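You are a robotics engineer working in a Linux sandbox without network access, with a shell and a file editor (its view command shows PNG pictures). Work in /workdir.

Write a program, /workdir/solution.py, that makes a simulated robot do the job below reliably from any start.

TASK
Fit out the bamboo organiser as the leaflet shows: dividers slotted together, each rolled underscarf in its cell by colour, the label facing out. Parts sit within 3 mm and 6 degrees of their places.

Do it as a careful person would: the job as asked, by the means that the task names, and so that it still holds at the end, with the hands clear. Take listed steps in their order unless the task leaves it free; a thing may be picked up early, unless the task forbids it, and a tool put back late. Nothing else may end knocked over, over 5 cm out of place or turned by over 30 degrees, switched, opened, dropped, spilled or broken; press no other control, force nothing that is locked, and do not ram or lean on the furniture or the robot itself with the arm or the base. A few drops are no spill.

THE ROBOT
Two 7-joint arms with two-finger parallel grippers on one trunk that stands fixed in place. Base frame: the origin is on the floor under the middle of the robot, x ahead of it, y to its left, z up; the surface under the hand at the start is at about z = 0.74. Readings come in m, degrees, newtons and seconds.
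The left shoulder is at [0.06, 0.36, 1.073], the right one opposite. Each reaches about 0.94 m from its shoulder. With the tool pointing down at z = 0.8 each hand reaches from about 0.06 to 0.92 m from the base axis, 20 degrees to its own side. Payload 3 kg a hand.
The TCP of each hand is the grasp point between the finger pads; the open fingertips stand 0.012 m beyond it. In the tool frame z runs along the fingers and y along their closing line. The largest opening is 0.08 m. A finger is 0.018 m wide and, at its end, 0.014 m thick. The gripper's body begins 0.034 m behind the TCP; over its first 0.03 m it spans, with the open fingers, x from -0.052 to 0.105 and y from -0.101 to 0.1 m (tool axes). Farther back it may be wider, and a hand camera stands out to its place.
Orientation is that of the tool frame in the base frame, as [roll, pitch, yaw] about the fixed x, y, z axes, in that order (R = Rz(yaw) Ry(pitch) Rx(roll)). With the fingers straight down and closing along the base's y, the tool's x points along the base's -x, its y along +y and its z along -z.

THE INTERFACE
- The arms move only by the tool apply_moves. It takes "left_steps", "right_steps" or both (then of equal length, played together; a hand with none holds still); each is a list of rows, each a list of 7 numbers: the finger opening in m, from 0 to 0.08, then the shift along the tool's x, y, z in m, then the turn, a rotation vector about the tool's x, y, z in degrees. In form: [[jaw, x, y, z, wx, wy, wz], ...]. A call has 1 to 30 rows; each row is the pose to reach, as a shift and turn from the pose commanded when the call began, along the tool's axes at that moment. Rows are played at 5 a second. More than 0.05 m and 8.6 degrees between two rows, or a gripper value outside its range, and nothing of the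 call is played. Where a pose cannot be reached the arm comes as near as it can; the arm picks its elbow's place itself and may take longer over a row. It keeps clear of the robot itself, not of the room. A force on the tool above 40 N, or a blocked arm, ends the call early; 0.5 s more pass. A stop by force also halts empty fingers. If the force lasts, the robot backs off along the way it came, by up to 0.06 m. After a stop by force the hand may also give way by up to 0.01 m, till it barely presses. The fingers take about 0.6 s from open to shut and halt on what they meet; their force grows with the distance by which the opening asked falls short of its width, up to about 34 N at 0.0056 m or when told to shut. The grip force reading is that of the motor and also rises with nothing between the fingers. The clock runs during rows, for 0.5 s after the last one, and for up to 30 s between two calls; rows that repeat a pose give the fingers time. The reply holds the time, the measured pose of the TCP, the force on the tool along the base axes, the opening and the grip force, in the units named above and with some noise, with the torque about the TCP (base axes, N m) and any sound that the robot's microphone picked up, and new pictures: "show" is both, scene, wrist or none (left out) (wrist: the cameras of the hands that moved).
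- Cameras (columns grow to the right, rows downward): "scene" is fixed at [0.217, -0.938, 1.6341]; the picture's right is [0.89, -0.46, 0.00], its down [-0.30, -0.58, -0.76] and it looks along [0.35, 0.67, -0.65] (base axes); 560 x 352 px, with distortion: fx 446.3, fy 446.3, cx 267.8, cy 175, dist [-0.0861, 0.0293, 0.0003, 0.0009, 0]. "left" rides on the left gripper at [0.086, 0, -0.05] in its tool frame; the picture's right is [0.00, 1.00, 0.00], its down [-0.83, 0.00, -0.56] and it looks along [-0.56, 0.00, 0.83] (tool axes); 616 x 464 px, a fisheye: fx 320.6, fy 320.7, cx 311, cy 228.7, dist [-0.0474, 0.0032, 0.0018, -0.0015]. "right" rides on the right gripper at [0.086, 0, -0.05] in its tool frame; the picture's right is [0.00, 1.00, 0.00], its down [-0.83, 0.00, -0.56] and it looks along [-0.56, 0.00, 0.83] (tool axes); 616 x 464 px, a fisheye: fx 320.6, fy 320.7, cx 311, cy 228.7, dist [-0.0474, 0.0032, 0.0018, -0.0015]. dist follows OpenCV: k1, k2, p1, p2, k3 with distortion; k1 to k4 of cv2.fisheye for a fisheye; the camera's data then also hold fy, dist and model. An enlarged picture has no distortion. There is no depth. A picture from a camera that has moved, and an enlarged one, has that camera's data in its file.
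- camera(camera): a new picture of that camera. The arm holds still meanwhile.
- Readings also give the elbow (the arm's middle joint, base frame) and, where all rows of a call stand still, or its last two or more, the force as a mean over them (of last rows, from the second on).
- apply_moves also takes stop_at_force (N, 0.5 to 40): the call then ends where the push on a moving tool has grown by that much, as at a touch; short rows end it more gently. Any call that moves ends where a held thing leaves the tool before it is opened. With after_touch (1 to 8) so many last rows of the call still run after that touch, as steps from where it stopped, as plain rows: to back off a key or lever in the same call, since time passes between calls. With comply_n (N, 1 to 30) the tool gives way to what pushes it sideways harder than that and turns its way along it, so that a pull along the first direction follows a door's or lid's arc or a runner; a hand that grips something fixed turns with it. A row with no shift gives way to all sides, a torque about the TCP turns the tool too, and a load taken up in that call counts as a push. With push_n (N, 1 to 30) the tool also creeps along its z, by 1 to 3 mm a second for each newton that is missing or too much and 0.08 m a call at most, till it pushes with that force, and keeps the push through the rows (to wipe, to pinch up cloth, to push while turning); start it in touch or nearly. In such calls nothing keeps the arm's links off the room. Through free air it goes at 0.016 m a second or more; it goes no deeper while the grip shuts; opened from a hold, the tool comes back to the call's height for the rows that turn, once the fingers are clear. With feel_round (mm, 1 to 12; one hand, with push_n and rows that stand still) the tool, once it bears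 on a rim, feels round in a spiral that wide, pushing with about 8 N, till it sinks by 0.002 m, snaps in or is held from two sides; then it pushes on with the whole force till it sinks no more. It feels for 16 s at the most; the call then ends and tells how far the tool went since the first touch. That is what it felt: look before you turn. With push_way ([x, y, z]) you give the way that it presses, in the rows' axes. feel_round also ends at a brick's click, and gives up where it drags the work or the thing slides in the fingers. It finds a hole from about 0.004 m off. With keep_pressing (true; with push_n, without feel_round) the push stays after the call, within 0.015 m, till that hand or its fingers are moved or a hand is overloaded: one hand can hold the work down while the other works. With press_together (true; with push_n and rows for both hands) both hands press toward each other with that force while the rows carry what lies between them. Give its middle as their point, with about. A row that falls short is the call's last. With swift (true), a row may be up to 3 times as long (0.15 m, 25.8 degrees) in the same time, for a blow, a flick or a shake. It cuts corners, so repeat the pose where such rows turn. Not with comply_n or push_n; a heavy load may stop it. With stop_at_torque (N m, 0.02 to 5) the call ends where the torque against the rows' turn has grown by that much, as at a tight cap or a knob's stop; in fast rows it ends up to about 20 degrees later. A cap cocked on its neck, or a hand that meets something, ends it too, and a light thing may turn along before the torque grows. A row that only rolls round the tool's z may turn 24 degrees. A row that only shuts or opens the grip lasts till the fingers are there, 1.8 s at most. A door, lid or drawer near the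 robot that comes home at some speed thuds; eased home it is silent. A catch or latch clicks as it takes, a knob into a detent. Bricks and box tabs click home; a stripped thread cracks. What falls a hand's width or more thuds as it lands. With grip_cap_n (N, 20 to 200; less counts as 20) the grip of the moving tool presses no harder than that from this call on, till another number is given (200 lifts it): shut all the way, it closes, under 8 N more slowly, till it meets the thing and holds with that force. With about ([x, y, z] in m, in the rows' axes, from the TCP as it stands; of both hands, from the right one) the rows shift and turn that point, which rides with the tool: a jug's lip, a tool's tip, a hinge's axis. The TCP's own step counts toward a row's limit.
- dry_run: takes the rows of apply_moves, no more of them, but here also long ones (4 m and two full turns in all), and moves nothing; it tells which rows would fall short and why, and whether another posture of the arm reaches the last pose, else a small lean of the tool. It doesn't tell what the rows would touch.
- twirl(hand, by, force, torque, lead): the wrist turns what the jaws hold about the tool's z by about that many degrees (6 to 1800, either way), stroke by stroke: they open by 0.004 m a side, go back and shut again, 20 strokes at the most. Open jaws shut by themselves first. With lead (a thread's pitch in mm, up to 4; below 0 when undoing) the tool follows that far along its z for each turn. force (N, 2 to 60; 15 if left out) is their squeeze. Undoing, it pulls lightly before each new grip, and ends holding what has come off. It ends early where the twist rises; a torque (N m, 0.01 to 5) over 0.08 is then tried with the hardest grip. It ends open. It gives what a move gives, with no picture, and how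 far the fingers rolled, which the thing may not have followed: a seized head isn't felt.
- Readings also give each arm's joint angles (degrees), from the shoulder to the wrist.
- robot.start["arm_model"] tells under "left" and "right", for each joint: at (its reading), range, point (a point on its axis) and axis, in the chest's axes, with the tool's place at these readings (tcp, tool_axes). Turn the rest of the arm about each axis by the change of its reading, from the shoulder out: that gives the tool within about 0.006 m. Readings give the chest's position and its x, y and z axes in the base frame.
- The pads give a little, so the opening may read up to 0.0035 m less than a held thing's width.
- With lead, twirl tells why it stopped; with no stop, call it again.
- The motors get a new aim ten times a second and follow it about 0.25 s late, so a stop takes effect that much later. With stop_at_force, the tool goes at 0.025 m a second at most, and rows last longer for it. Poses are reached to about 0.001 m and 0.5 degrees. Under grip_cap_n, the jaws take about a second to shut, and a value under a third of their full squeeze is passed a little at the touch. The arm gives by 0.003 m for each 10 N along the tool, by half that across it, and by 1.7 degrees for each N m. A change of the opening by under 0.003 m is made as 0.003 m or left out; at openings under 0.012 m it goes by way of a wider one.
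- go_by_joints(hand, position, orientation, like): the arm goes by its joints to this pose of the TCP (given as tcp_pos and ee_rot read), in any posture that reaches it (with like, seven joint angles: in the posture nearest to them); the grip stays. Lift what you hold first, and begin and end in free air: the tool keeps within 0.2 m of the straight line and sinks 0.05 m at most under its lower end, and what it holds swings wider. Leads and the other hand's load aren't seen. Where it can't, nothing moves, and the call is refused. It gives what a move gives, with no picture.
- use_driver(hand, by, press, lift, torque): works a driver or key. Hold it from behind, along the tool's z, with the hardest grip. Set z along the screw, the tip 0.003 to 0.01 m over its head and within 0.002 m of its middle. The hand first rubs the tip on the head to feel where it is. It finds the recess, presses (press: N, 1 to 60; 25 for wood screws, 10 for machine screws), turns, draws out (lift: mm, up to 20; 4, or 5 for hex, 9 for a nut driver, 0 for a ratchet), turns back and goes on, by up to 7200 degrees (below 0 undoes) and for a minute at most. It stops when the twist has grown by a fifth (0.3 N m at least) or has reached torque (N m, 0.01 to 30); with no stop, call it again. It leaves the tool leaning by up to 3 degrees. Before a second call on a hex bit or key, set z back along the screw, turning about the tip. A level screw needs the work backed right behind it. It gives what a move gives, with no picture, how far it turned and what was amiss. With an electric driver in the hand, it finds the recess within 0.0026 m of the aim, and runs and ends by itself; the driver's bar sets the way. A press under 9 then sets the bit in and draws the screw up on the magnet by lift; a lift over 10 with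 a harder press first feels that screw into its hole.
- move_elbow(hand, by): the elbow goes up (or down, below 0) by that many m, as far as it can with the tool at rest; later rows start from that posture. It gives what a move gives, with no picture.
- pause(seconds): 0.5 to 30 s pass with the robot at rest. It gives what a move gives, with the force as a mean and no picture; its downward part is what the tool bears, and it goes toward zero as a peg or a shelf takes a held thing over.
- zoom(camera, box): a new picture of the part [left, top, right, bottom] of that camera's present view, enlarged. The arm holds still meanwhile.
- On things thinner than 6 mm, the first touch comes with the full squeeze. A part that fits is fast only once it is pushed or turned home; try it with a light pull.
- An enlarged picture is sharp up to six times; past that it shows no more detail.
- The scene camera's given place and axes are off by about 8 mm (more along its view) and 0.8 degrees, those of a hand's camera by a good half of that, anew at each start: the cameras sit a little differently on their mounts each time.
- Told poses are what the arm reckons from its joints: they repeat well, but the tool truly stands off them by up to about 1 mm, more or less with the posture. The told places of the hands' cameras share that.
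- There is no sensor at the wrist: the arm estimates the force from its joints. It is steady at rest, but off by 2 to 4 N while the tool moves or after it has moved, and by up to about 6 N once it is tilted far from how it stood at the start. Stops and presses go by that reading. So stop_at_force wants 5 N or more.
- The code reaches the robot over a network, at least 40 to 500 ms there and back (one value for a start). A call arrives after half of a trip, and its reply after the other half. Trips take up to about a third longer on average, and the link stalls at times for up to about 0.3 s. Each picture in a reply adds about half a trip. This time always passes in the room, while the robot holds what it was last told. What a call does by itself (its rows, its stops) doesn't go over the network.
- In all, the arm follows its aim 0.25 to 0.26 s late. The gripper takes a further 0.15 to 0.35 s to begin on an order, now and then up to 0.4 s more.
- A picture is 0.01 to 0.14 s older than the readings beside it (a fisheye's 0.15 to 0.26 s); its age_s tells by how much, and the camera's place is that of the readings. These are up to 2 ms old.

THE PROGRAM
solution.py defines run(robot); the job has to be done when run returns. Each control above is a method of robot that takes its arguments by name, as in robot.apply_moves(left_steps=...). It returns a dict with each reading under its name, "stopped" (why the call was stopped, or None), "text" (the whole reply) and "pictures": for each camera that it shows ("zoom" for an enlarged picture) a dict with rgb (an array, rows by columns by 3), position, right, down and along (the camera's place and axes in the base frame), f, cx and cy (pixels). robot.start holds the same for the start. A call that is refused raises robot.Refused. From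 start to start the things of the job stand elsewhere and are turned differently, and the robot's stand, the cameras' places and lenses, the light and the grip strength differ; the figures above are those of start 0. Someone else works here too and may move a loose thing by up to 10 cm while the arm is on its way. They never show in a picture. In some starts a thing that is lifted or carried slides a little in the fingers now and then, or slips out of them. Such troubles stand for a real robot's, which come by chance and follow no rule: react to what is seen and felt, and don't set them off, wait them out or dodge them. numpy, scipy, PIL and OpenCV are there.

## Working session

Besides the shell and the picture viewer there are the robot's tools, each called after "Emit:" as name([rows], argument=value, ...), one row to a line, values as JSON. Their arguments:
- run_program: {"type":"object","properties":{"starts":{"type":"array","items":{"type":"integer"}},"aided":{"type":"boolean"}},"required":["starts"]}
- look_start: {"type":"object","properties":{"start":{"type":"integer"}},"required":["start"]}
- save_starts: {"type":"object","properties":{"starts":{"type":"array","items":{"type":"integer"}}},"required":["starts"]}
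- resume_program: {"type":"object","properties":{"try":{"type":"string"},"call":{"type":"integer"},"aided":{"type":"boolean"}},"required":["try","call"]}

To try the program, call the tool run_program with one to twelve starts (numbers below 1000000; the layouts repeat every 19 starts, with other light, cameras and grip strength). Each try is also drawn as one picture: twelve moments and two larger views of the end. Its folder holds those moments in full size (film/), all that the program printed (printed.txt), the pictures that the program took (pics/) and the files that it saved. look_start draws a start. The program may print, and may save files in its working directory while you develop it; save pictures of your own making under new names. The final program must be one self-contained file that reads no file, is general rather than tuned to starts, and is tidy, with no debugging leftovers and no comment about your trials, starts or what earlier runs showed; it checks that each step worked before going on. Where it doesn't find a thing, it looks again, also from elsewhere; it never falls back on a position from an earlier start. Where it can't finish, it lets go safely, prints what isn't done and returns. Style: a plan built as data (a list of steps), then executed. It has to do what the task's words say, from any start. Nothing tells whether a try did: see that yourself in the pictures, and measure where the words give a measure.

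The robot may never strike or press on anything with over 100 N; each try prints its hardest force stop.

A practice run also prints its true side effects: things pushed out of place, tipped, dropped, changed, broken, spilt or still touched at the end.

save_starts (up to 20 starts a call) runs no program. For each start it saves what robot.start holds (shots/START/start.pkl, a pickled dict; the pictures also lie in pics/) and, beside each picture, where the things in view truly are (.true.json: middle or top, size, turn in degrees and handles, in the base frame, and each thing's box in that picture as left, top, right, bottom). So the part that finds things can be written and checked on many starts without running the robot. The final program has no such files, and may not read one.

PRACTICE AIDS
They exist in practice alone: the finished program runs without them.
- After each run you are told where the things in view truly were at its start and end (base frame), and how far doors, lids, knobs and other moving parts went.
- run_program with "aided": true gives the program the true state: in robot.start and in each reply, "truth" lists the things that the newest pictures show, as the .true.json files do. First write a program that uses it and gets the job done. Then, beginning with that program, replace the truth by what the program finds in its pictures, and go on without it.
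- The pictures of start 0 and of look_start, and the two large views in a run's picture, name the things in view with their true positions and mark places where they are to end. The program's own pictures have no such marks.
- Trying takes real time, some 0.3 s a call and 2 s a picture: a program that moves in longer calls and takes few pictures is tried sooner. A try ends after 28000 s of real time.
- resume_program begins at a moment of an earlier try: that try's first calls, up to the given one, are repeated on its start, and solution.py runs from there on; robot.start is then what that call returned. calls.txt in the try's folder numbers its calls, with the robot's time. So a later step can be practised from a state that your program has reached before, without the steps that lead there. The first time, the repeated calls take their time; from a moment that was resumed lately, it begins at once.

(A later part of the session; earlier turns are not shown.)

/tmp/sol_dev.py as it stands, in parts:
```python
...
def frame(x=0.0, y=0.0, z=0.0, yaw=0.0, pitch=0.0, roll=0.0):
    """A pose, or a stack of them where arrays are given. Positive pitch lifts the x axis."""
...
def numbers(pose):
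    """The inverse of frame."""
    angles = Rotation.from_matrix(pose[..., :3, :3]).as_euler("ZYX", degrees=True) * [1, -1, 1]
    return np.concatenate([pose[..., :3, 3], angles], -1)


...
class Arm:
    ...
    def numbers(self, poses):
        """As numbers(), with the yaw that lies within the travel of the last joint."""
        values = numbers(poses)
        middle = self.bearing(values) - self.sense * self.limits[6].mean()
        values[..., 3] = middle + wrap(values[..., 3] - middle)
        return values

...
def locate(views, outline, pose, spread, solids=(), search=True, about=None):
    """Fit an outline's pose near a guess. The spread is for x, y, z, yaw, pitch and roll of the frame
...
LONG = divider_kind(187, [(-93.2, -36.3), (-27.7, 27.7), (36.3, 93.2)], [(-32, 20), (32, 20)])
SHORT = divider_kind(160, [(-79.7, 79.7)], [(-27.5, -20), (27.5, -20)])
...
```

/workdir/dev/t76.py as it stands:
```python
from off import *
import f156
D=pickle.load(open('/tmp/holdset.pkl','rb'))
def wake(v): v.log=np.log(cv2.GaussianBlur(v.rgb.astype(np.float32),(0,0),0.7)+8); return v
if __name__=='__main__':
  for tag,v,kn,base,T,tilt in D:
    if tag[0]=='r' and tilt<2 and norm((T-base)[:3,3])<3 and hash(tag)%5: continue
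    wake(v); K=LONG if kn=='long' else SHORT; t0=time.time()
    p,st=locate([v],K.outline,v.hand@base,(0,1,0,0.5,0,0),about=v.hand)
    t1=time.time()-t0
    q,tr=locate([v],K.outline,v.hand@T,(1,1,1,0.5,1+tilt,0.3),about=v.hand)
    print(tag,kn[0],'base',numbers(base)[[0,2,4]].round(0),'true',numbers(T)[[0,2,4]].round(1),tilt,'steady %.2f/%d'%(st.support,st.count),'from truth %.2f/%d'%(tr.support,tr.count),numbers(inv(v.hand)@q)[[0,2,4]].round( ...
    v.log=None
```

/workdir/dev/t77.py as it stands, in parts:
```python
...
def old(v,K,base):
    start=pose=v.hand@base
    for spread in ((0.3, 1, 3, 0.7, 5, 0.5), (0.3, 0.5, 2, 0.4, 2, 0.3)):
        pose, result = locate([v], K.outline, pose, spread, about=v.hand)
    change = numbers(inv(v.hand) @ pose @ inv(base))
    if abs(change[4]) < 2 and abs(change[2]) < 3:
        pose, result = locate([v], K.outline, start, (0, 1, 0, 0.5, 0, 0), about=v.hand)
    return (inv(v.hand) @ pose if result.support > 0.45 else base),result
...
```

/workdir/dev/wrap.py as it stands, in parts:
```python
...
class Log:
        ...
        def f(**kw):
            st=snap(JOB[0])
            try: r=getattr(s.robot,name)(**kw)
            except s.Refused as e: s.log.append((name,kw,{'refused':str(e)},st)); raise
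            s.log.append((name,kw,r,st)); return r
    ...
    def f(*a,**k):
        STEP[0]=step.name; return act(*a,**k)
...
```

```bash
cd /workdir/dev; cat > t78.py <<'E'
from t77 import *
def one(d):
    tag,v,kn,base,T,tilt=d; wake(v); K=LONG if kn=='long' else SHORT; t0=time.time()
    def fitted(pose,spread): return locate([v],K.outline,pose,spread,about=v.hand)
    F=[fitted(g,(0,1,1,0.5,0,0)) for g in v.hand@frame(z=-np.arange(0,17,2.))@base]
    t=time.time()-t0
    S=[f[1].support for f in F]; k=int(np.argmax(np.array(S)+np.r_[0.1,np.zeros(len(S)-1)]))
    b2=inv(v.hand)@F[k][0] if k else base
    o=old(v,K,base)[0]; n=old(v,K,b2)[0]; v.log=None
    return tag,kn,base,T,tilt,S,k,b2,o,n,t
if __name__=='__main__':
    R=Pool(2).map(one,D,4)
    for tag,kn,base,T,tilt,S,k,b2,o,n,t in R:
        E=lambda p:(numbers(p)-numbers(T))[[0,2,4]].round(1)
        true=(numbers(T)-numbers(base))[[0,2,4]].round(1)
        if abs(true[2])<7 and (k or abs(true[1])>2.5 or abs(E(n)[1:]).max()>2+tilt):
            print(tag,kn[0],'%.0f'%base[0,3],'true change',true,tilt,np.round(S,2),'z',E(b2)[1],'old',E(o),'new',E(n))
    print(np.mean([r[-1] for r in R]))
E
OMP_NUM_THREADS=1 OPENBLAS_NUM_THREADS=1 timeout 570 python t78.py
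```

```text
x145/48 l -55 true change [  1.4 -11.2  -0.1] 0 [0.28 0.34 0.43 0.4  0.69 0.74 0.7  0.46 0.62] z 0.7 old [-0.7  0.9  2.5] new [-1.4  0.7  0.1]
x145/50 l -55 true change [  1.2 -11.8   0. ] 0 [0.36 0.35 0.42 0.46 0.64 0.72 0.73 0.53 0.54] z 1.2 old [ 0.6 -0.6  6. ] new [-1.2  1.2 -0. ]
x145/61 l 0 true change [ -0.8 -12.2  -0.1] 0 [0.45 0.29 0.32 0.43 0.65 0.71 0.67 0.67 0.52] z 1.6 old [0.9 2.1 0.8] new [0.8 1.6 0.1]
x145/71 l 0 true change [ -4.5 -15.6  -4.6] 1 [0.39 0.37 0.41 0.56 0.58 0.58 0.55 0.58 0.57] z 7.5 old [ 5.7 10.9  9.3] new [ 1.9 -1.1 -1.4]
x145/73 l 0 true change [ -3.8 -15.6  -4.2] 1 [0.43 0.28 0.36 0.62 0.65 0.63 0.58 0.54 0.52] z 7.6 old [4.2 8.8 5.9] new [3.8 7.6 4.2]
x145/84 l -55 true change [-0.8 -8.4 -3. ] 0 [0.33 0.25 0.39 0.53 0.63 0.62 0.52 0.57 0.53] z -0.4 old [-0.1 -0.2  0.1] new [-0.5  0.1 -0. ]
x145/453 l 0 true change [  2.  -16.    6.6] 2 [0.41 0.37 0.39 0.47 0.52 0.47 0.44 0.61 0.56] z 2.0 old [ 1.4 11.4  6.4] new [-0.  -0.6 -2.8]
x145/831 s 0 true change [ -3.2 -12.7   0. ] 0 [0.35 0.25 0.29 0.31 0.41 0.57 0.53 0.53 0.4 ] z 2.2 old [ 4.9 10.2  6.6] new [ 0.5 -1.8 -5.7]
x145/834 s 0 true change [ -4.1 -12.8  -0.2] 0 [0.39 0.37 0.41 0.41 0.4  0.59 0.59 0.5  0.37] z 2.2 old [ 5.8 10.   6.7] new [ 1.3 -2.6 -5.8]
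x149/48 l -55 true change [ -0.5 -10.2  -0.7] 0 [0.25 0.26 0.33 0.38 0.56 0.59 0.54 0.58 0.56] z 0.1 old [ 2.1 -1.2  5. ] new [0.5 0.1 0.7]
x149/50 l -55 true change [  1.2 -15.2  -0.6] 4 [0.34 0.36 0.32 0.33 0.43 0.5  0.6  0.66 0.65] z 1.1 old [-1.2 15.2  0.6] new [-1.2  1.1  0.6]
x149/61 l 0 true change [-0.4 -9.8  0.7] 1 [0.25 0.47 0.54 0.58 0.77 0.68 0.69 0.69 0.52] z 1.4 old [1.4 3.6 3.3] new [ 0.4  1.4 -0.7]
x149/71 l 0 true change [-1.4 -5.8  0.2] 0 [0.41 0.5  0.63 0.64 0.63 0.6  0.5  0.43 0.36] z -0.3 old [2.3 2.3 3.2] new [ 1.4 -0.3 -0.2]
x149/73 l 0 true change [-2.2 -6.2  0.1] 0 [0.45 0.52 0.72 0.73 0.72 0.53 0.5  0.51 0.48] z 0.1 old [2.9 2.6 2.9] new [ 2.2  0.1 -0.1]
x149/114 l 0 true change [  6.6 -13.9  -2.3] 0 [0.22 0.18 0.35 0.48 0.6  0.63 0.61 0.62 0.59] z 3.5 old [-6.6 13.9  2.3] new [-6.6  3.5  2.3]
x149/136 l 0 true change [  6.4 -15.4   0.1] 1 [0.4  0.35 0.38 0.48 0.45 0.43 0.57 0.62 0.66] z -0.7 old [-6.4 15.4 -0.1] new [-6.4 -0.7 -0.1]
x149/138 l 0 true change [  6.6 -15.   -0. ] 2 [0.5  0.35 0.4  0.41 0.42 0.47 0.69 0.62 0.61] z 2.1 old [-4.4 13.   8.2] new [-6.6  2.1  0. ]
x152/49 l -55 true change [ 0.3 -4.8  0.9] 0 [0.52 0.79 0.74 0.72 0.57 0.54 0.52 0.4  0.43] z 1.9 old [0.3 1.2 1.2] new [-0.3  1.9 -0.9]
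x152/51 l -55 true change [-0.  -4.4  1. ] 0 [0.64 0.75 0.73 0.7  0.55 0.49 0.47 0.46 0.45] z 1.5 old [ 0.2 -0.1  0. ] new [ 0.   1.5 -1. ]
x152/72 l 0 true change [-1.  -7.1  5.8] 0 [0.48 0.43 0.5  0.58 0.57 0.62 0.7  0.65 0.53] z -5.2 old [ 2.   5.2 -1.9] new [ 1.  -5.2 -5.8]
x152/74 l 0 true change [-0.4 -6.4  5.2] 1 [0.5  0.5  0.52 0.55 0.6  0.74 0.69 0.73 0.64] z -4.0 old [2.  0.9 1.2] new [ 0.4 -4.  -5.2]
x152/85 l 0 true change [-1.7 -5.9  2. ] 0 [0.47 0.55 0.69 0.76 0.65 0.59 0.42 0.29 0.44] z -0.6 old [3.1 2.4 3.5] new [ 1.7 -0.6 -2. ]
x152/110 l 0 true change [ -0.5 -14.3  -0.1] 1 [0.44 0.45 0.45 0.47 0.48 0.65 0.73 0.76 0.68] z 0.1 old [ 1.7 11.8  4.6] new [0.5 0.1 0.1]
x152/156 l -55 true change [  0.5 -15.7   0.7] 2 [0.32 0.28 0.39 0.37 0.39 0.42 0.8  0.81 0.76] z 1.4 old [1.8 3.8 6.6] new [-0.5  1.4 -0.7]
x152/158 l -55 true change [  1.1 -15.2   0.6] 2 [0.36 0.3  0.46 0.36 0.37 0.4  0.73 0.8  0.78] z 0.8 old [1.3 2.3 7. ] new [-1.1  0.8 -0.6]
x152/199 l -55 true change [ -3.  -12.2  -2.8] 1 [0.26 0.35 0.33 0.43 0.49 0.64 0.7  0.7  0.6 ] z 0.2 old [ 3.  12.2  2.8] new [ 1.9 -0.9  0.6]
x152/215 l 0 true change [ -3.6 -14.8  -1.2] 0 [0.43 0.46 0.48 0.46 0.51 0.65 0.74 0.7  0.73] z 2.6 old [ 5.1 10.8  7. ] new [ 2.8 -1.  -0.1]
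x152/217 l 0 true change [ -3.6 -14.7  -1.3] 0 [0.46 0.47 0.47 0.42 0.55 0.73 0.77 0.72 0.8 ] z -0.9 old [ 5.3 11.3  8. ] new [ 1.7 -1.8 -2.3]
x152/496 s 0 true change [  0.2 -11.7  -1.5] 0 [0.32 0.4  0.59 0.85 0.88 0.85 0.82 0.77 0.77] z 3.4 old [0.4 7.  3.4] new [-0.2  3.4  1.5]
x152/498 s 0 true change [  0.1 -11.3  -1.6] 0 [0.44 0.54 0.61 0.86 0.87 0.83 0.84 0.74 0.7 ] z 3.0 old [1.  7.5 5.1] new [-0.1  3.   1.6]
x152/510 s -55 true change [ -0.4 -11.6   0.1] 0 [0.35 0.47 0.49 0.54 0.73 0.88 0.93 0.88 0.62] z -0.1 old [1.8 1.9 4.6] new [ 0.4 -0.1 -0.1]
x156/47 l -55 true change [ 1.1 -9.3  5.7] 0 [0.48 0.47 0.49 0.54 0.65 0.58 0.59 0.57 0.54] z 0.8 old [ 0.4  0.6 -0.7] new [-1.1  0.8 -5.7]
x156/49 l -55 true change [ 0.7 -9.7  5.9] 0 [0.49 0.5  0.51 0.57 0.69 0.63 0.65 0.46 0.48] z 1.4 old [ 0.9  1.1 -0.7] new [-0.7  1.4 -5.9]
x156/60 l -55 true change [  0.6 -10.8   6.4] 0 [0.5  0.46 0.46 0.6  0.6  0.65 0.63 0.59 0.57] z 1.3 old [ 1.2  0.7 -0.3] new [-0.6  1.3 -6.4]
x156/70 l 0 true change [  0.2 -12.    2. ] 1 [0.48 0.45 0.55 0.57 0.62 0.7  0.76 0.84 0.84] z -3.8 old [0.8 9.1 2.1] new [-0.2 -3.8 -2. ]
x156/72 l 0 true change [ -0.8 -12.5   1.5] 1 [0.52 0.56 0.6  0.64 0.67 0.69 0.88 0.87 0.91] z -3.0 old [ 2.3 11.   4.3] new [ 0.8 -3.  -1.5]
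r113/89 s 2 true change [-1.  -4.2 -0. ] 0 [0.8  0.87 0.72 0.64 0.56 0.47 0.43 0.4  0.42] z 4.2 old [ 0.6  0.7 -0.4] new [ 0.6  0.7 -0.4]
r115/57 l 16 true change [ 0.3  0.2 -0.2] 0 [0.76 0.8  0.75 0.53 0.36 0.35 0.61 0.61 0.58] z -0.2 old [-0.7 -4.2 -0.9] new [-0.7 -4.2 -0.9]
r116/55 l 15 true change [-1.  -5.9  0. ] 4 [0.67 0.67 0.61 0.53 0.57 0.32 0.31 0.33 0.38] z 5.9 old [ 0.2  6.  -2.9] new [ 0.2  6.  -2.9]
r118/38 l 15 true change [ 0.6 -2.8 -0. ] 2 [0.64 0.52 0.5  0.58 0.43 0.39 0.43 0.46 0.45] z 2.8 old [-1.2 -0.  -2.6] new [-1.2 -0.  -2.6]
r119/38 l 15 true change [ -0.9 -10.2   0.2] 11 [0.45 0.49 0.45 0.49 0.47 0.47 0.48 0.52 0.49] z 10.2 old [ 0.3 11.8 -2.5] new [ 0.3 11.8 -2.5]
r132/74 s 2 true change [-0.4 -5.5  0.2] 0 [0.54 0.6  0.76 0.7  0.72 0.47 0.39 0.39 0.4 ] z 1.4 old [-0.2  0.3 -1.8] new [ 0.4  1.4 -0.2]
r137/55 l 16 true change [-2.4 -3.7  0.2] 2 [0.49 0.53 0.5  0.56 0.48 0.55 0.52 0.49 0.43] z 3.7 old [ 1.5  0.5 -2.8] new [ 1.5  0.5 -2.8]
0.1958692388220148
```

```bash
cd /workdir; ls; ls src; wc -l src/*; cat build.sh; diff -r src /tmp/src_ctx11
```

```text
build.sh
dev
pics
runs
shots
solution.py
src
start0
t_sum.py
a_head.py
b_geom.py
c_arm.py
d_vis.py
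e_things.py
f_search.py
g_table.py
h_move.py
i_job.py
   22 src/a_head.py
  102 src/b_geom.py
  190 src/c_arm.py
  307 src/d_vis.py
  147 src/e_things.py
  122 src/f_search.py
  258 src/g_table.py
  211 src/h_move.py
  351 src/i_job.py
 1710 total
#!/bin/bash
cd /workdir
if [ "$1" = final ]; then cat src/[a-z]_*.py | grep -v '^ *note(' > solution.py; else cat src/[a-z]_*.py dev/wrap.py $2 > solution.py; fi
python -c "import solution" && wc -l solution.py
diff -r src/e_things.py /tmp/src_ctx11/e_things.py
79,80c79,80
<     """A divider has a dark strip along its top. It is taken by its faces, best over its middle where it hangs
<     level, by a corner where it leans on something, and by its edges where it lies flat."""
---
>     """A divider has a dark strip along its top. It is taken by its faces, by a corner where it leans on
>     something, and by its edges where it lies flat."""
88,91c88,91
<     grips = [Grip(frame(x, 0, 15, 0, pitch), 4, abs(pitch) / 5 + x / 10)
<              for x, pitch in product((0, 55), (0, -10, -20, 10))]
<     grips += [Grip(frame(x, 0, 22), 4, 8 + x / 10) for x in (0, 55)]
<     places = [*product((7 - half, 0, half - 7), (-25, 0)), (7 - half, 25)]
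---
>     grips = [Grip(frame(78 - half + aside, 0, 15, 0, pitch), 4, abs(pitch) / 5 + aside / 10)
>              for aside in (0, 55) for pitch in (0, -10, -20, 10)]
>     grips += [Grip(frame(78 - half + aside, 0, 22), 4, 8 + aside / 10) for aside in (0, 55)]
>     places = [*product((7 - half, 78 - half, half - 7), (-25, 0)), (7 - half, 25)]
```

```bash
cd /workdir; cat src/i_job.py
```

```text
# ---------------------------------------------------------------- the job

TOLERANCE = 2.5
SLIDE = 13.0
LABEL_DROP = 14.0


class Job:
    def __init__(self, robot):
        link = Link(robot)
        self.left, self.right = self.arms = Arm(link, "left"), Arm(link, "right")
        self.table = Table(self.arms)
        self.planner = Planner(self.table)
        self.fresh_views = [View(robot.start["pictures"][arm.side], arm) for arm in self.arms]
        self.surveys = 0

    def use(self, arm):
        """Send the other arm out of the way."""
        for other in self.arms:
            if other is not arm and norm(other.pose - other.rest) > 10:
                self.planner.travel(other, other.rest)
        return arm

    def survey(self):
        """Find all things and how the cameras sit. Each new survey looks from other places."""
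        table, again = self.table, self.surveys
        views, self.fresh_views, self.surveys = self.fresh_views, [], again + 1
        for thing in table.things():
            thing.sure = False
        with self.planner.keeping_above(CARRY_HEIGHT):
            for arm, spots in ((self.right, [(400, -260), (680, -260), (660, -40), (400, -40)]),
                               (self.left, [(540, 110), (560, 330)])):
                self.use(arm)
                for x, y in spots:
                    arm.sweep(frame(x - 25 * again, y - 20 * again, 1025 + 15 * again))
                    views.append(arm.look())
            table.find_box(views_by(self.left, views))
            table.find_fixtures(views)
            middle, yaw = transform(table.box.pose, [0, 0, RIM]), numbers(table.box.pose)[3] + 20 * again
            from_left = [(yaw + 90, 36, 220), (yaw - 90, 36, 220), (yaw, 6, 200), (yaw + 180, 14, 190)]
            from_right = [(-30, 20, 200), (30, 36, 230), (120, 10, 200)]
            for arm, trust, wishes in ((self.left, 20, from_left), (self.right, 1, from_right)):
                for wish in sorted(wishes, key=lambda wish: arm.numbers(frame(*middle, wish[0]))[3]):
                    views += self.planner.look_at(self.use(arm), middle, *wish)
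                table.calibrate(arm, views_by(arm, views), trust)
        table.find_fixtures(views)
        table.find_rolls(views)
        table.find_rack(views_by(self.left, views))
        table.find_holder(views)

    def look_round(self, middle):
        """Views of a spot on the table from four sides, by the nearer hand."""
        arm, target = self.table.nearer_arm(middle), np.r_[middle, TABLE + 20]
        with self.planner.keeping_above(CARRY_HEIGHT + 35):
            views = [view for turn, lean in ((0, 8), (80, 28), (-80, 28), (0, 34))
                     for view in self.planner.look_at(self.use(arm), target, arm.bearing(target) + turn, lean, 240)]
        for view in views:
            self.table.review_rolls(view)
        return views

    def search(self, thing):
        """Look for a thing where it was last known, then round about."""
        middles = thing.pose[:2, 3] + np.vstack([[0, 0], ring(200, 0, 6)[:6, :2]])
        for middle in middles.clip((380, -380), (820, 400)):
            views = self.look_round(middle)
            if len(views) > 2 and self.table.find_again(thing, views, middle):
                return
        raise Setback(f"the {thing.name} is nowhere to be seen")

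    def find_strays(self):
        for stray in self.table.things(sure=False):
            self.search(stray)

    def take(self, part, arm, grip):
        """Take the part up from where it stands, or out of the other hand."""
        giver = self.table.holder(part)
        others = [hand_solid(giver.width + APPROACH).at(giver.pose)] if giver else []
        arm.jaw = opened = min(WIDEST, grip.width + APPROACH)
        for _ in range(3):
            cost, hand = self.planner.stance(arm, part, grip, part.pose[None], APPROACH, others)
            if cost == np.inf:
                raise Setback(f"there is no room to take the {part.name}")
            self.planner.travel(arm, hand @ frame(z=BACK_OFF))
            before = part.pose
            if not self.table.waits(part, arm.look()):
                raise Setback(f"the {part.name} is not where it was")
            if norm((part.pose - before)[:3, 3]) < 3:
                break
        hand = part.pose @ inv(before) @ hand if part.kind is not ROLL else frame(*(part.pose - before)[:3, 3]) @ hand
        if not self.close_on(arm, hand, grip):
            arm.stay(opened)
            arm.move(hand @ frame(z=BACK_OFF), stride=10)
            part.sure = bool(giver)
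            part.misses.append(grip)
            raise Setback(f"the fingers did not get hold of the {part.name}")
        in_hand = inv(arm.pose) @ hand @ frame(roll=grip.askew) @ inv(grip.pose)
        in_hand[1, 3] = 0
        arm.held, part.home = Hold(part, in_hand, grip.width), None
        if giver:
            self.let_go(giver)
            self.use(arm)
        else:
            arm.move(raised(arm.pose, CARRY_HEIGHT - part.kind.underside(part.pose)), stride=12)

    def close_on(self, arm, hand, grip):
        """Bring the open fingers to the hand's pose and shut them. True if they meet the grip's width."""
        if arm.move(hand @ frame(z=BACK_OFF * 0.7), hand @ frame(z=grip.deeper / 2), stride=5, guard=8):
            return False
        if grip.deeper:
            arm.move(hand @ frame(z=-grip.deeper), stride=1, guard=7)
        arm.stay(0)
        return -min(3.5, grip.width / 2) < arm.width - grip.width < 1.6

    def drag(self, part, arm, start, end):
        """Press the shut fingertips on a lying part and draw it along. It follows them only part of the way."""
        arm.stay(0)
        self.planner.travel(arm, raised(start, 150))
        arm.set_elbow_up(arm.pose)
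        self.planner.travel(arm, raised(start, CARRY_HEIGHT - TABLE))
        self.table.review_rolls(arm.look())
        part.sure = False
        if arm.move(raised(start, -6), stride=3, guard=7):
            arm.wipe(frame(*(end - start)[:2, 3]), 10)
            part.pose = frame(*(arm.pose - start)[:2, 3] / 2) @ part.pose
        arm.move(raised(arm.pose, CARRY_HEIGHT - TABLE), stride=8)

    def sight(self, arm):
        """Take a picture and see in it whether the box and the rolls still stand where they did."""
        view = arm.look()
        self.table.review_rolls(view)
        if not self.table.confirm(self.table.box, [view], BOX_CREEP):
            raise Setback("the box is not where it was")
        return view

    def hand_over(self, giver, hand, onward):
        held = giver.held
        self.planner.travel(giver, hand)
        held.part.pose, held.part.sure, held.doubtful = giver.pose @ held.pose, True, True
        self.take(held.part, onward.arm, onward.grip)

    def set_down(self, arm, hand):
        """Lower what the hand holds onto the table."""
        part, pose = arm.held.part, hand @ arm.held.pose
        self.planner.travel(arm, raised(hand, CARRY_HEIGHT - TABLE))
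        self.table.review_rolls(arm.look())
        if arm.move(raised(hand, 25), stride=5, guard=8):
            raise Setback(f"something is in the way of the {part.name}")
        arm.move(raised(hand, -5), stride=2, guard=7)
        self.let_go(arm)
        self.table.settle(part, pose)

    def refit_hold(self, arm, view):
        """How a divider sits in the fingers; a slide or turn in them counts only where it is distinct."""
        held = arm.held
        start = pose = view.hand @ held.pose
        for spread in ((0.3, 1, 3, 0.7, 5, 0.5), (0.3, 0.5, 2, 0.4, 2, 0.3)):
            pose, result = locate([view], held.part.kind.outline, pose, spread, about=view.hand)
        change = numbers(inv(view.hand) @ pose @ inv(held.pose))
        if abs(change[4]) < 2 and abs(change[2]) < 3:
            pose, result = locate([view], held.part.kind.outline, start, (0, 1, 0, 0.5, 0, 0), about=view.hand)
        return inv(view.hand) @ pose if result.support > 0.45 else held.pose

    def put(self, arm, hand):
        """Carry the held part over the box and lower it into its place, which it has at that pose of the hand."""
        held, box = arm.held, self.table.box
        kind, place = held.part.kind, inv(box.pose) @ hand @ held.pose
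        seat, side = kind.underside(place), np.sign(held.pose[0, 0])
        corner = frame(*kind.solid.halves[0, :3] * [side, 0, -1])

        def aim(height, along=0.0, across=0.0, tilt=0.0):
            """The hand's pose with the part's far lower corner at that height over the table."""
            offset = frame(side * along, across) @ corner @ frame(pitch=-side * tilt) @ inv(corner)
            return box.pose @ raised(place, height - seat) @ offset @ inv(held.pose)

        lower = self.lower_roll if kind is ROLL else self.lower_label if kind is LABEL else self.lower_divider
        self.planner.travel(arm, aim(CARRY_HEIGHT - TABLE))
        for attempt in range(5):
            if lower(arm, aim, seat, attempt):
                return self.let_go(arm)
            arm.move(raised(arm.pose, aim(CARRY_HEIGHT - TABLE)[2, 3] - arm.pose[2, 3]), stride=6)
        held.doubtful = True
        raise Setback(f"the {held.part.name} does not go in")

    def lower_roll(self, arm, aim, seat, attempt):
        """True if the roll went down to its seat; it may hang lower in the fingers than it did."""
        self.sight(arm)
        along = (0, 3, -3, 6, -6)[attempt]
        arm.move(aim(CARRY_HEIGHT - TABLE - 4, along))
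        if not arm.move(aim(RIM - 12, along), aim(seat + SLIDE), stride=3, guard=8):
            arm.move(aim(seat - 3), stride=3, guard=8)
        return arm.pose[2, 3] - aim(seat)[2, 3] < SLIDE

    def lower_divider(self, arm, aim, seat, attempt):
        """Dip the far end between its ribs, draw it against the wall, and let the near end follow."""
        arm.held.pose = self.refit_hold(arm, self.sight(arm))
        across, more = ((0, 0), (0, 0), (0.8, 1), (-0.8, 1), (0, 2.5))[attempt]
        tilt = np.degrees(5.3 / arm.held.part.kind.solid.halves[0, 0])
        arm.move(aim(RIM + 12, -2.5 - more, across, tilt), stride=8)
        if arm.move(aim(RIM - 7, -2.5 - more, across, tilt), stride=2, guard=8):
            return False
        arm.move(aim(RIM - 7, 1.3 + more, across, tilt), stride=1, guard=10)
        if not arm.move(aim(RIM - 8, 1.3 + more, across), aim(RIM - 11, 0.5 + more), stride=1, turn=0.7, guard=9):
            arm.move(aim(seat - 3, 0.5 + more), stride=3, guard=8)
        return arm.pose[2, 3] - aim(seat)[2, 3] < SLIDE

    def lower_label(self, arm, aim, seat, attempt):
        """Rest the label on the wall, which levels it and tells its height. Then dip the corner under the
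        fingers into the holder, draw it against the post there, and let the other corner follow. If that
        one catches, it turns upward in the fingers."""
        held = arm.held
        self.sight(arm)
        arm.move(aim(RIM + 22, 0, 5.5), stride=8)
        if not arm.move(aim(RIM - 12, 0, 5.5), stride=2, guard=9 + attempt):
            return False
        held.pose = inv(arm.pose) @ raised(arm.pose @ held.pose, aim(RIM)[2, 3] - arm.pose[2, 3])
        self.sight(arm)
        arm.move(aim(RIM + 4, 0, 5.5), aim(RIM + 4, -3, -2, 7), stride=4, turn=3)
        dip = aim(HOLDER + 5, -3, -2, 7), aim(HOLDER + 5, -3, 1.2, 7), aim(HOLDER - 4, -3, 1.2, 7)
        if arm.move(*dip, stride=1.5, guard=8):
            return False
        arm.move(aim(HOLDER - 4, 2 + attempt / 2, 1.2, 7), stride=1, guard=10)
        unloaded = arm.reading("force")[2]
        caught = arm.move(aim(HOLDER - 5, 2 + attempt / 2, 1.2), aim(seat, 0.8, 0.4), stride=1, turn=1, guard=10)
        caught = caught or arm.reading("force")[2] - unloaded > 4.5
        if caught and arm.pose[2, 3] < aim(HOLDER - 6)[2, 3]:
            held.pose = frame(pitch=-5) @ held.pose
        return not caught

    def let_go(self, arm):
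        held, arm.held = arm.held, None
        held.part.pose = arm.pose @ held.pose
        arm.stay(max(held.width + 9, 12.2))
        arm.move(arm.pose @ frame(z=BACK_OFF), stride=10)

    def check(self, part, arm):
        """Look whether the part sits in its place; a plate is also looked at from its side."""
        table, views = self.table, [arm.look()]
        if part.kind is not ROLL:
            goal = table.box.pose @ LEAFLET[part.name]
            facing = numbers(goal)[3] + 90
            if part.kind is not LABEL:
                facing = min(facing, facing + 180, key=lambda yaw: abs(wrap(yaw - arm.bearing(goal[:3, 3]))))
            views += self.planner.look_at(arm, goal[:3, 3], facing, 30, 170)
        part.sure = False
        if not (table.confirm(table.box, views, BOX_CREEP) and table.sits(part, views)):
            raise Setback(f"the {part.name} is not seen to sit in its place")

    def fit_in(self, name):
        """Bring a part into its place, leg by leg, from wherever it is."""
        table, part = self.table, self.table.parts[name]
        for _ in range(16):
            self.find_strays()
            if part.home is table.box:
                return
            goal = raised(table.box.pose @ LEAFLET[name], LABEL_DROP * (part.kind is LABEL))
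            way = next((way for way in self.planner.ways(part, goal) if way.cost < np.inf), None)
            if way is None:
                part.sure = bool(table.holder(part))
                raise Setback(f"neither hand can bring the {name} to its place")
            arm = self.use(way.arm)
            if way.then == "dragged":
                self.drag(part, arm, part.pose @ way.grip.pose, way.hand)
            elif not arm.held:
                self.take(way.part, arm, way.grip)
            elif way.then == "goal":
                self.put(arm, way.hand)
                self.check(part, arm)
            elif way.then == "spot":
                self.set_down(arm, way.hand)
            else:
                self.hand_over(arm, way.hand, way.then)
        raise Setback(f"the {name} comes no nearer to its place")

    def inspect(self):
        """Look the whole box over, and fit again what does not sit in its place."""
        table = self.table
        self.find_strays()
        views = self.look_round(table.box.pose[:2, 3])
        if not (views and table.confirm(table.box, views, BOX_CREEP)):
            raise Setback("the box is not where it was")
        for part in table.things(table.box, table.rack):
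            table.sits(part, views, TOLERANCE)
        for name in LEAFLET:
            self.fit_in(name)

    def clear_hands(self):
        self.use(None)

    def withdraw(self):
        """Lift the hands straight up from among the things."""
        for arm in self.arms:
            arm.check_hold()
            if arm.pose[2, 3] < 895:
                arm.move(raised(arm.pose, 900 - arm.pose[2, 3]), stride=8)

    def give_up(self):
        """Set down what a hand still holds, on a free spot if it can be reached, and clear the hands."""
        for arm in self.arms:
            with suppress(Setback):
                self.withdraw()
                if arm.held:
                    part, turned = arm.held.part, arm.pose @ arm.held.pose
                    turned[:3, 3] = 0
                    spots = self.planner.free_spots(part, turned)
                    cost, hand = self.planner.stance(arm, part, arm.held.grip, spots, RELEASE)
                    if cost < np.inf:
                        self.set_down(self.use(arm), hand)
            with suppress(Setback):
                if arm.held:
                    height = arm.held.part.kind.underside(arm.pose @ arm.held.pose) - TABLE
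                    arm.move(raised(arm.pose, -height), stride=4, guard=8)
                    self.let_go(arm)
        with suppress(Setback):
            self.clear_hands()


@dataclass
class Step:
    name: str
    action: callable
    arguments: tuple = ()
    attempts: int = 3


PLAN = [Step("survey the table", Job.survey),
        *(Step(f"fit the {name}", Job.fit_in, (name,), 8) for name in LEAFLET),
        Step("inspect the organiser", Job.inspect),
        Step("clear the hands", Job.clear_hands)]


def carry_out(job, step):
    """True if the step worked in one of its attempts."""
    for attempt in range(step.attempts):
        try:
            if attempt:
                job.withdraw()
            step.action(job, *step.arguments)
            return True
        except Setback as setback:
            print(f"{step.name}: {setback}")
    return False


def run(robot):
    job = Job(robot)
    for index, step in enumerate(PLAN):
        if not carry_out(job, step):
            job.give_up()
            print("Not done:", "; ".join(step.name for step in PLAN[index:]))
            return
    print("All parts are seen to sit in their places.")
```

```bash
cd /workdir; cat src/g_table.py
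```

```text
# ---------------------------------------------------------------- what is where

BOX_CREEP = (1.5, 1.5, 0.3, 0.6, 0, 0)


class Table:
    """What is known of the things on the table, and how it is read from pictures."""

    def __init__(self, arms):
        self.arms = arms
        self.fixtures = [Solid.blocks((150, 1400, -1200, 900, 600, TABLE - 3))]
        self.box, self.rack = Thing("box", BOX), Thing("rack", RACK)
        self.plates = [Thing(name, kind, PLATE_COLOURS[kind], self.rack) for name, (kind, _) in RACK_SLOTS.items()]
        self.rolls = [Thing(f"{name} roll", ROLL, colour) for name, colour in COLOURS.items()]
        self.parts = {part.name: part for part in self.plates + self.rolls}

    def nearer_arm(self, spot):
        return next(arm for arm in self.arms if arm.side == ("right" if spot[1] < 80 else "left"))

    def holder(self, part):
        return next((arm for arm in self.arms if arm.held and arm.held.part is part), None)

    def things(self, *without, sure=True):
        """The things that are in no hand and are known to stand where they were last seen, or else are not."""
        return [thing for thing in (self.box, self.rack, *self.parts.values())
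                if thing.sure == sure and thing not in without and not self.holder(thing)]

    def solids(self, *without):
        return [thing.solid for thing in self.things(*without)] + [
            arm.held.part.kind.solid.at(arm.pose @ arm.held.pose)
            for arm in self.arms if arm.held and arm.held.part not in without]

    def settle(self, thing, pose):
        """Note a thing's pose; what stands in it goes along."""
        for part in self.parts.values():
            if part.home is thing:
                part.pose = pose @ inv(thing.pose) @ part.pose
        thing.pose, thing.sure = pose, True

    def find_box(self, views, facing=0.0):
        """The box by its rim, which leaves a half turn open."""
        level = Level(views, TABLE + RIM, (250, 1000, -300, 500))
        for score, x, y, yaw in level.find(BOX.outline, facing + np.arange(-90, 90, 2.0)):
            if score > 0.27:
                return self.settle(self.box, frame(x, y, TABLE, yaw))
        raise Setback("the box is not to be seen")

    def calibrate(self, arm, views, trust):
        """Find how the hand's camera sits on its mount, and the box with it, from views of the rim."""
        box = self.box.pose
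        rows, sides = [np.diag(1 / np.r_[trust, trust, 0.01, 8, 8, 8])], [np.zeros(6)]
        for view in views:
            pose, result = locate([view], BOX.outline, box, (10, 10, 10, 1.5, 0, 0))
            if result.support > 0.6:
                weight = 1 / (0.5 + norm(result.error[:3])) ** 2
                rows.append(weight * np.c_[np.eye(3), -view.told[:3, :3]])
                sides.append(weight * (pose - box)[:3, 3])
        shifts = np.linalg.lstsq(np.vstack(rows), np.concatenate(sides), rcond=None)[0]
        box, arm.mount = frame(*shifts[:3]) @ box, arm.mount + np.r_[shifts[3:], 0, 0, 0]
        for spread, search in ((1.0, True), (3.0, False), (3.0, False)):
            mount = arm.mount
            result = fit(views, BOX.outline,
                         lambda shift, view: inv(view.told @ frame(*mount + shift[:6])) @ box @ frame(*shift[6:]),
                         spread * np.array([2, 2, 2, 0.4, 0.4, 0.4, 1.5, 1.5, 0, 0.7]), search=search)
            box, arm.mount = box @ frame(*result.shift[6:]), mount + result.shift[:6]
        if result.support < 0.65:
            raise Setback(f"the {arm.side} camera's views of the box do not agree")
        self.settle(self.box, box)

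    def find_holder(self, views):
        """Turn the box's frame so that the wall with the brass posts of the label holder lies toward -y."""
        xs = np.arange(-44, 45)
        patch = np.array([[(x, -93, z) for z in range(16, 33, 2)] for x in xs], float)
        evidence = {}
        for yaw in (0, 180):
            side = self.box.pose @ frame(yaw=yaw)
            points = transform(side, patch)
            facing = [(-unit(transform(inv(side), view.camera[:3, 3]) - patch[44, 4])[1], view) for view in views
                      if view.sees(points.reshape(-1, 3), self.solids(self.box)).all()]
            square, view = max(facing, key=lambda pair: pair[0], default=(0, None))
            if square > 0.28:
                warmth = view.sample(view.project(points)).mean(1) @ [1, 0, -1]
                evidence[yaw] = warmth[abs(abs(xs) - 30) < 4].mean() - warmth[abs(abs(xs) - 30) > 8].mean() - 0.17
        if not evidence or len(evidence) == 2 and evidence[0] * evidence[180] > 0:
            raise Setback("the label holder is not to be seen")
        if evidence.get(180, 0) > evidence.get(0, 0):
            self.box.pose = self.box.pose @ frame(yaw=180)

    def find_fixtures(self, views):
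        """The standing leaflet, and the walls at the table's far and left edges."""
        level = Level(views, TABLE, (350, 1250, -500, 800))
        lines = level.find(line(420), np.arange(-16.0, 17), 20, 40)
        feet = (frame(x, y, TABLE, yaw) for _, x, y, yaw in lines if 700 < x < 1100)
        fits = (locate(views, SHEET.outline, foot, (4, 25, 0, 1, 0, 0)) for foot in feet)
        sheet = next((pose for pose, result in fits if result.support > 0.33), None)
        if sheet is None:
            raise Setback("the leaflet is not to be seen")
        far = [x for _, x, _, _ in level.find(line(140), [0], 300) if x > sheet[0, 3] + 170]
        left = [y for _, _, y, _ in level.find(line(500), np.arange(86.0, 95), 20, 60) if y > 400]
        if not (far and left):
            raise Setback("the table's edges are not to be seen")
        self.fixtures[1:] = [SHEET.solid.at(sheet), Solid.blocks((far[0] - 10, 1500, -1200, 900, 600, 2000)),
                             Solid.blocks((0, 1500, left[0] - 6, 1200, 600, 2000))]
        for arm in self.arms:
            arm.elbow_limit = left[0] - 135

    def find_rack(self, views, known=None):
        """The rack by the plates that still stand in it. From a known pose it has not turned far."""
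        def edges(chosen):
            return sum((moved_edges(plate.kind.outline.edges, RACK_SLOTS[plate.name][1]) for plate in chosen), [])

        plates = [plate for plate in self.plates if plate.home is self.rack]
        tops = Outline(edges([plate for plate in plates if plate.kind is not LABEL] or plates), 3.0)
        whole = Outline(edges(plates) + RACK.outline.edges, 3.0)
        level = Level(views, TABLE + tops.points[:, 2].max(), (300, 1000, 0, 680))
        yaws = np.arange(-180, 180, 2.0) if known is None else numbers(known)[3] + np.arange(-44, 45, 2.0)
        guesses = [frame(x, y, TABLE, yaw) for _, x, y, yaw in level.find(tops, yaws, 4, 15)]
        trials = [locate(views, whole, guess, (3, 3, 0, 1, 0, 0)) for guess in [*guesses, known] if guess is not None]
        note("rack", [(round(r.support, 2), numbers(p)[[0, 1, 3]].round().tolist()) for p, r in trials])
        pose, result = max(trials, key=lambda trial: trial[1].support, default=(None, None))
        if not result or result.support < (0.45 if known is None else 0.35):
            raise Setback("the rack is not to be seen")
        self.rack.pose, self.rack.sure = pose, True
        for plate in plates:
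            plate.pose, plate.sure = pose @ RACK_SLOTS[plate.name][1], True

    def roll_colour(self, views, pose, solids=()):
        colours = [colour_at(view, transform(pose, ROLL_END), solids) for view in views]
        colours = [colour for colour in colours if colour is not None]
        return np.median(colours, 0) if colours else None

    def upright_rolls(self, views):
        """The poses and colours of the things that look most like standing rolls."""
        found, taken = [], self.fixtures[1:] + self.solids()
        for _, x, y, _ in Level(views, TABLE + 64, (270, 1000, -470, 250)).find(ROLL_RIM, [0], 30, 18):
            pose = frame(x, y, TABLE + 34)
            if len(found) < len(self.rolls) and ROLL.solid.gaps(pose[None], taken)[0] > -10:
                pose, result = locate(views, ROLL.outline, pose, (2, 2, 0, 0, 0, 0), taken)
                colour = self.roll_colour(views, pose)
                if result.support > 0.42 and colour is not None:
                    found.append((pose, colour))
                    taken.append(ROLL.solid.at(pose))
        return found

    def find_rolls(self, views):
        """All nine rolls, named by their colours, and with them each camera's tint."""
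        for roll in self.rolls:
            roll.sure = False
        found = self.upright_rolls([view for view in views if view.arm.side == "right"])
        if len(found) < len(self.rolls):
            raise Setback(f"only {len(found)} of the rolls are to be seen")
        poses, colours = map(np.array, zip(*found))
        palette = np.array(list(COLOURS.values()))
        distances = colour_distance(palette[:, None], colours - colours.mean(0))
        for roll, match in zip(self.rolls, linear_sum_assignment(distances ** 2)[1]):
            roll.pose, roll.sure = poses[match], True
        if max(distances[linear_sum_assignment(distances ** 2)]) > 0.25:
            raise Setback("the rolls' colours are not those of the leaflet")
        for arm in self.arms:
            own = [view for view in views if view.arm is arm]
            seen = [(self.roll_colour(own, roll.pose, self.solids(roll)), roll) for roll in self.rolls]
            arm.tint = arm.tint + np.median([colour - roll.colour for colour, roll in seen if colour is not None], 0)

    def review_rolls(self, view):
        """Notice the rolls that no longer stand on the table where they did."""
        for roll in self.things():
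            if (roll.kind is ROLL and not roll.home and roll.pose[2, 2] > 0.99
                    and unit(view.camera[:3, 3] - roll.pose[:3, 3])[2] > 0.55):
                colour = self.roll_colour([view], roll.pose, self.solids(roll))
                if colour is not None and colour_distance(colour, roll.colour) > 0.15:
                    self.confirm(roll, [view], (2, 2, 0, 0, 0, 0), 0.4)

    def confirm(self, thing, views, spread, least=0.5, about=None):
        """Fit a thing near where it is believed to be. True if it is there."""
        pose, result = locate(views, thing.kind.outline, thing.pose, spread, self.solids(thing), about=about)
        thing.sure = result.support > least
        if thing.sure:
            self.settle(thing, pose)
        return thing.sure

    def sits(self, part, views, within=2.2):
        """Whether the part is seen to sit in its place."""
        goal = self.box.pose @ LEAFLET[part.name]
        pose, result = locate(views, part.kind.outline, goal, part.kind.play, self.solids(part), about=goal)
        error = numbers(inv(goal) @ pose)
        note("check", part.name, round(result.support, 2), result.count, error.round(1))
        in_place = norm(error[:2]) < within and abs(error[2]) < 4.5 and abs(error[3:]).max() < 5
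        part.sure = in_place and result.support > 0.45
        part.pose, part.home = (pose, self.box) if part.sure else (part.pose, None)
        return part.sure

    def confirm_any(self, part, views, guesses, spread):
        """Fit a part from each of several guesses. True if the best of the fits holds."""
        fits = [locate(views, part.kind.outline, guess, spread, self.solids(part), about=guess) for guess in guesses]
        note("any", part.name, [round(r.support, 2) for p, r in fits])
        pose, result = max(fits, key=lambda pair: pair[1].support)
        part.sure = result.support > 0.5
        part.pose = pose if part.sure else part.pose
        return part.sure

    def leans_in_slot(self, plate, views):
        """Whether the plate is seen in its slot of the rack, where it may have been knocked aslant."""
        leans = frame(z=-15) @ frame(roll=(0, -8, 8, -16, 16)) @ frame(z=15)
        guesses = self.rack.pose @ RACK_SLOTS[plate.name][1] @ leans
        return self.confirm_any(plate, views, guesses, (2, 0.7, 0.5, 0.7, 0, 2))

    def waits(self, part, view):
        """Whether a part is seen ready to be taken, where it stood or in the hand that offers it."""
        giver = self.holder(part)
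        if not giver:
            self.review_rolls(view)
            return part.sure and self.confirm(part, [view], (2.5, 2.5, 0.3, 1, 0, 0), 0.4)
        swung = giver.pose @ frames(0, 0, (0, -6), 0, (-12, -8, -4, 0, 4, 8, 12), 0) @ giver.held.pose
        return (self.confirm(part, [view], (3, 2, 1.5, 3, 3, 2), 0.4, part.pose)
                or self.confirm_any(part, [view], swung, (2, 2, 1.5, 2, 2, 2)))

    def straighten(self, part, views):
        """A part that was found nearly upright or flat, or nearly on the table, is taken to be just that."""
        values = numbers(part.pose)
        leans = wrap(values[4:], 90)
        if abs(values[4]) < 45:
            values[4:] -= leans * (abs(leans) < (4, 7))
        height = part.kind.underside(frame(*values)) - TABLE
        values[2] -= height * (abs(height) < 4)
        if part.kind.solid.gaps(frame(*values)[None], self.solids(part))[0] > -3:
            part.pose = frame(*values)
            self.confirm(part, views, (1, 1, abs(height) >= 4, 0.5, 0, 0), 0.4)

    def find_again(self, thing, views, middle):
        """Look for a thing in views of the table round the middle. True if it is found."""
        if thing is self.box:
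            with suppress(Setback):
                self.find_box(views, numbers(thing.pose)[3])
            return self.confirm(thing, views, (3, 3, 0.3, 1.5, 0, 0))
        if any(plate.home is self.rack for plate in self.plates) and norm(middle - self.rack.pose[:2, 3]) < 250:
            with suppress(Setback):
                self.find_rack(views, self.rack.pose)
        if thing.home is self.rack and self.leans_in_slot(thing, views):
            return True
        thing.home = None
        if norm((thing.pose - self.box.pose @ LEAFLET[thing.name])[:2, 3]) < 30:
            if self.confirm(self.box, views, BOX_CREEP) and self.sits(thing, views):
                return True
        top, sheet, *walls = self.fixtures
        firm = [top, sheet.at(frame(0 if thing.kind is ROLL else -25)), *walls, *self.solids(thing, *self.plates)]
        loose = [plate.solid for plate in self.things(thing) if plate in self.plates]
        pose = Search(thing, views, firm, loose).find(middle)
        if pose is None:
            return False
        if thing.kind in (ROLL, LABEL):
            look_alikes = pose @ frames(0, 0, 0, (0, 180), 0, (0, 180))
            pose = max(look_alikes, key=lambda alike: (alike * thing.pose)[:3, :3].sum())
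        self.settle(thing, pose)
        self.straighten(thing, views)
        note("found", thing.name, numbers(thing.pose).round(1), thing.sure)
        return thing.sure
```

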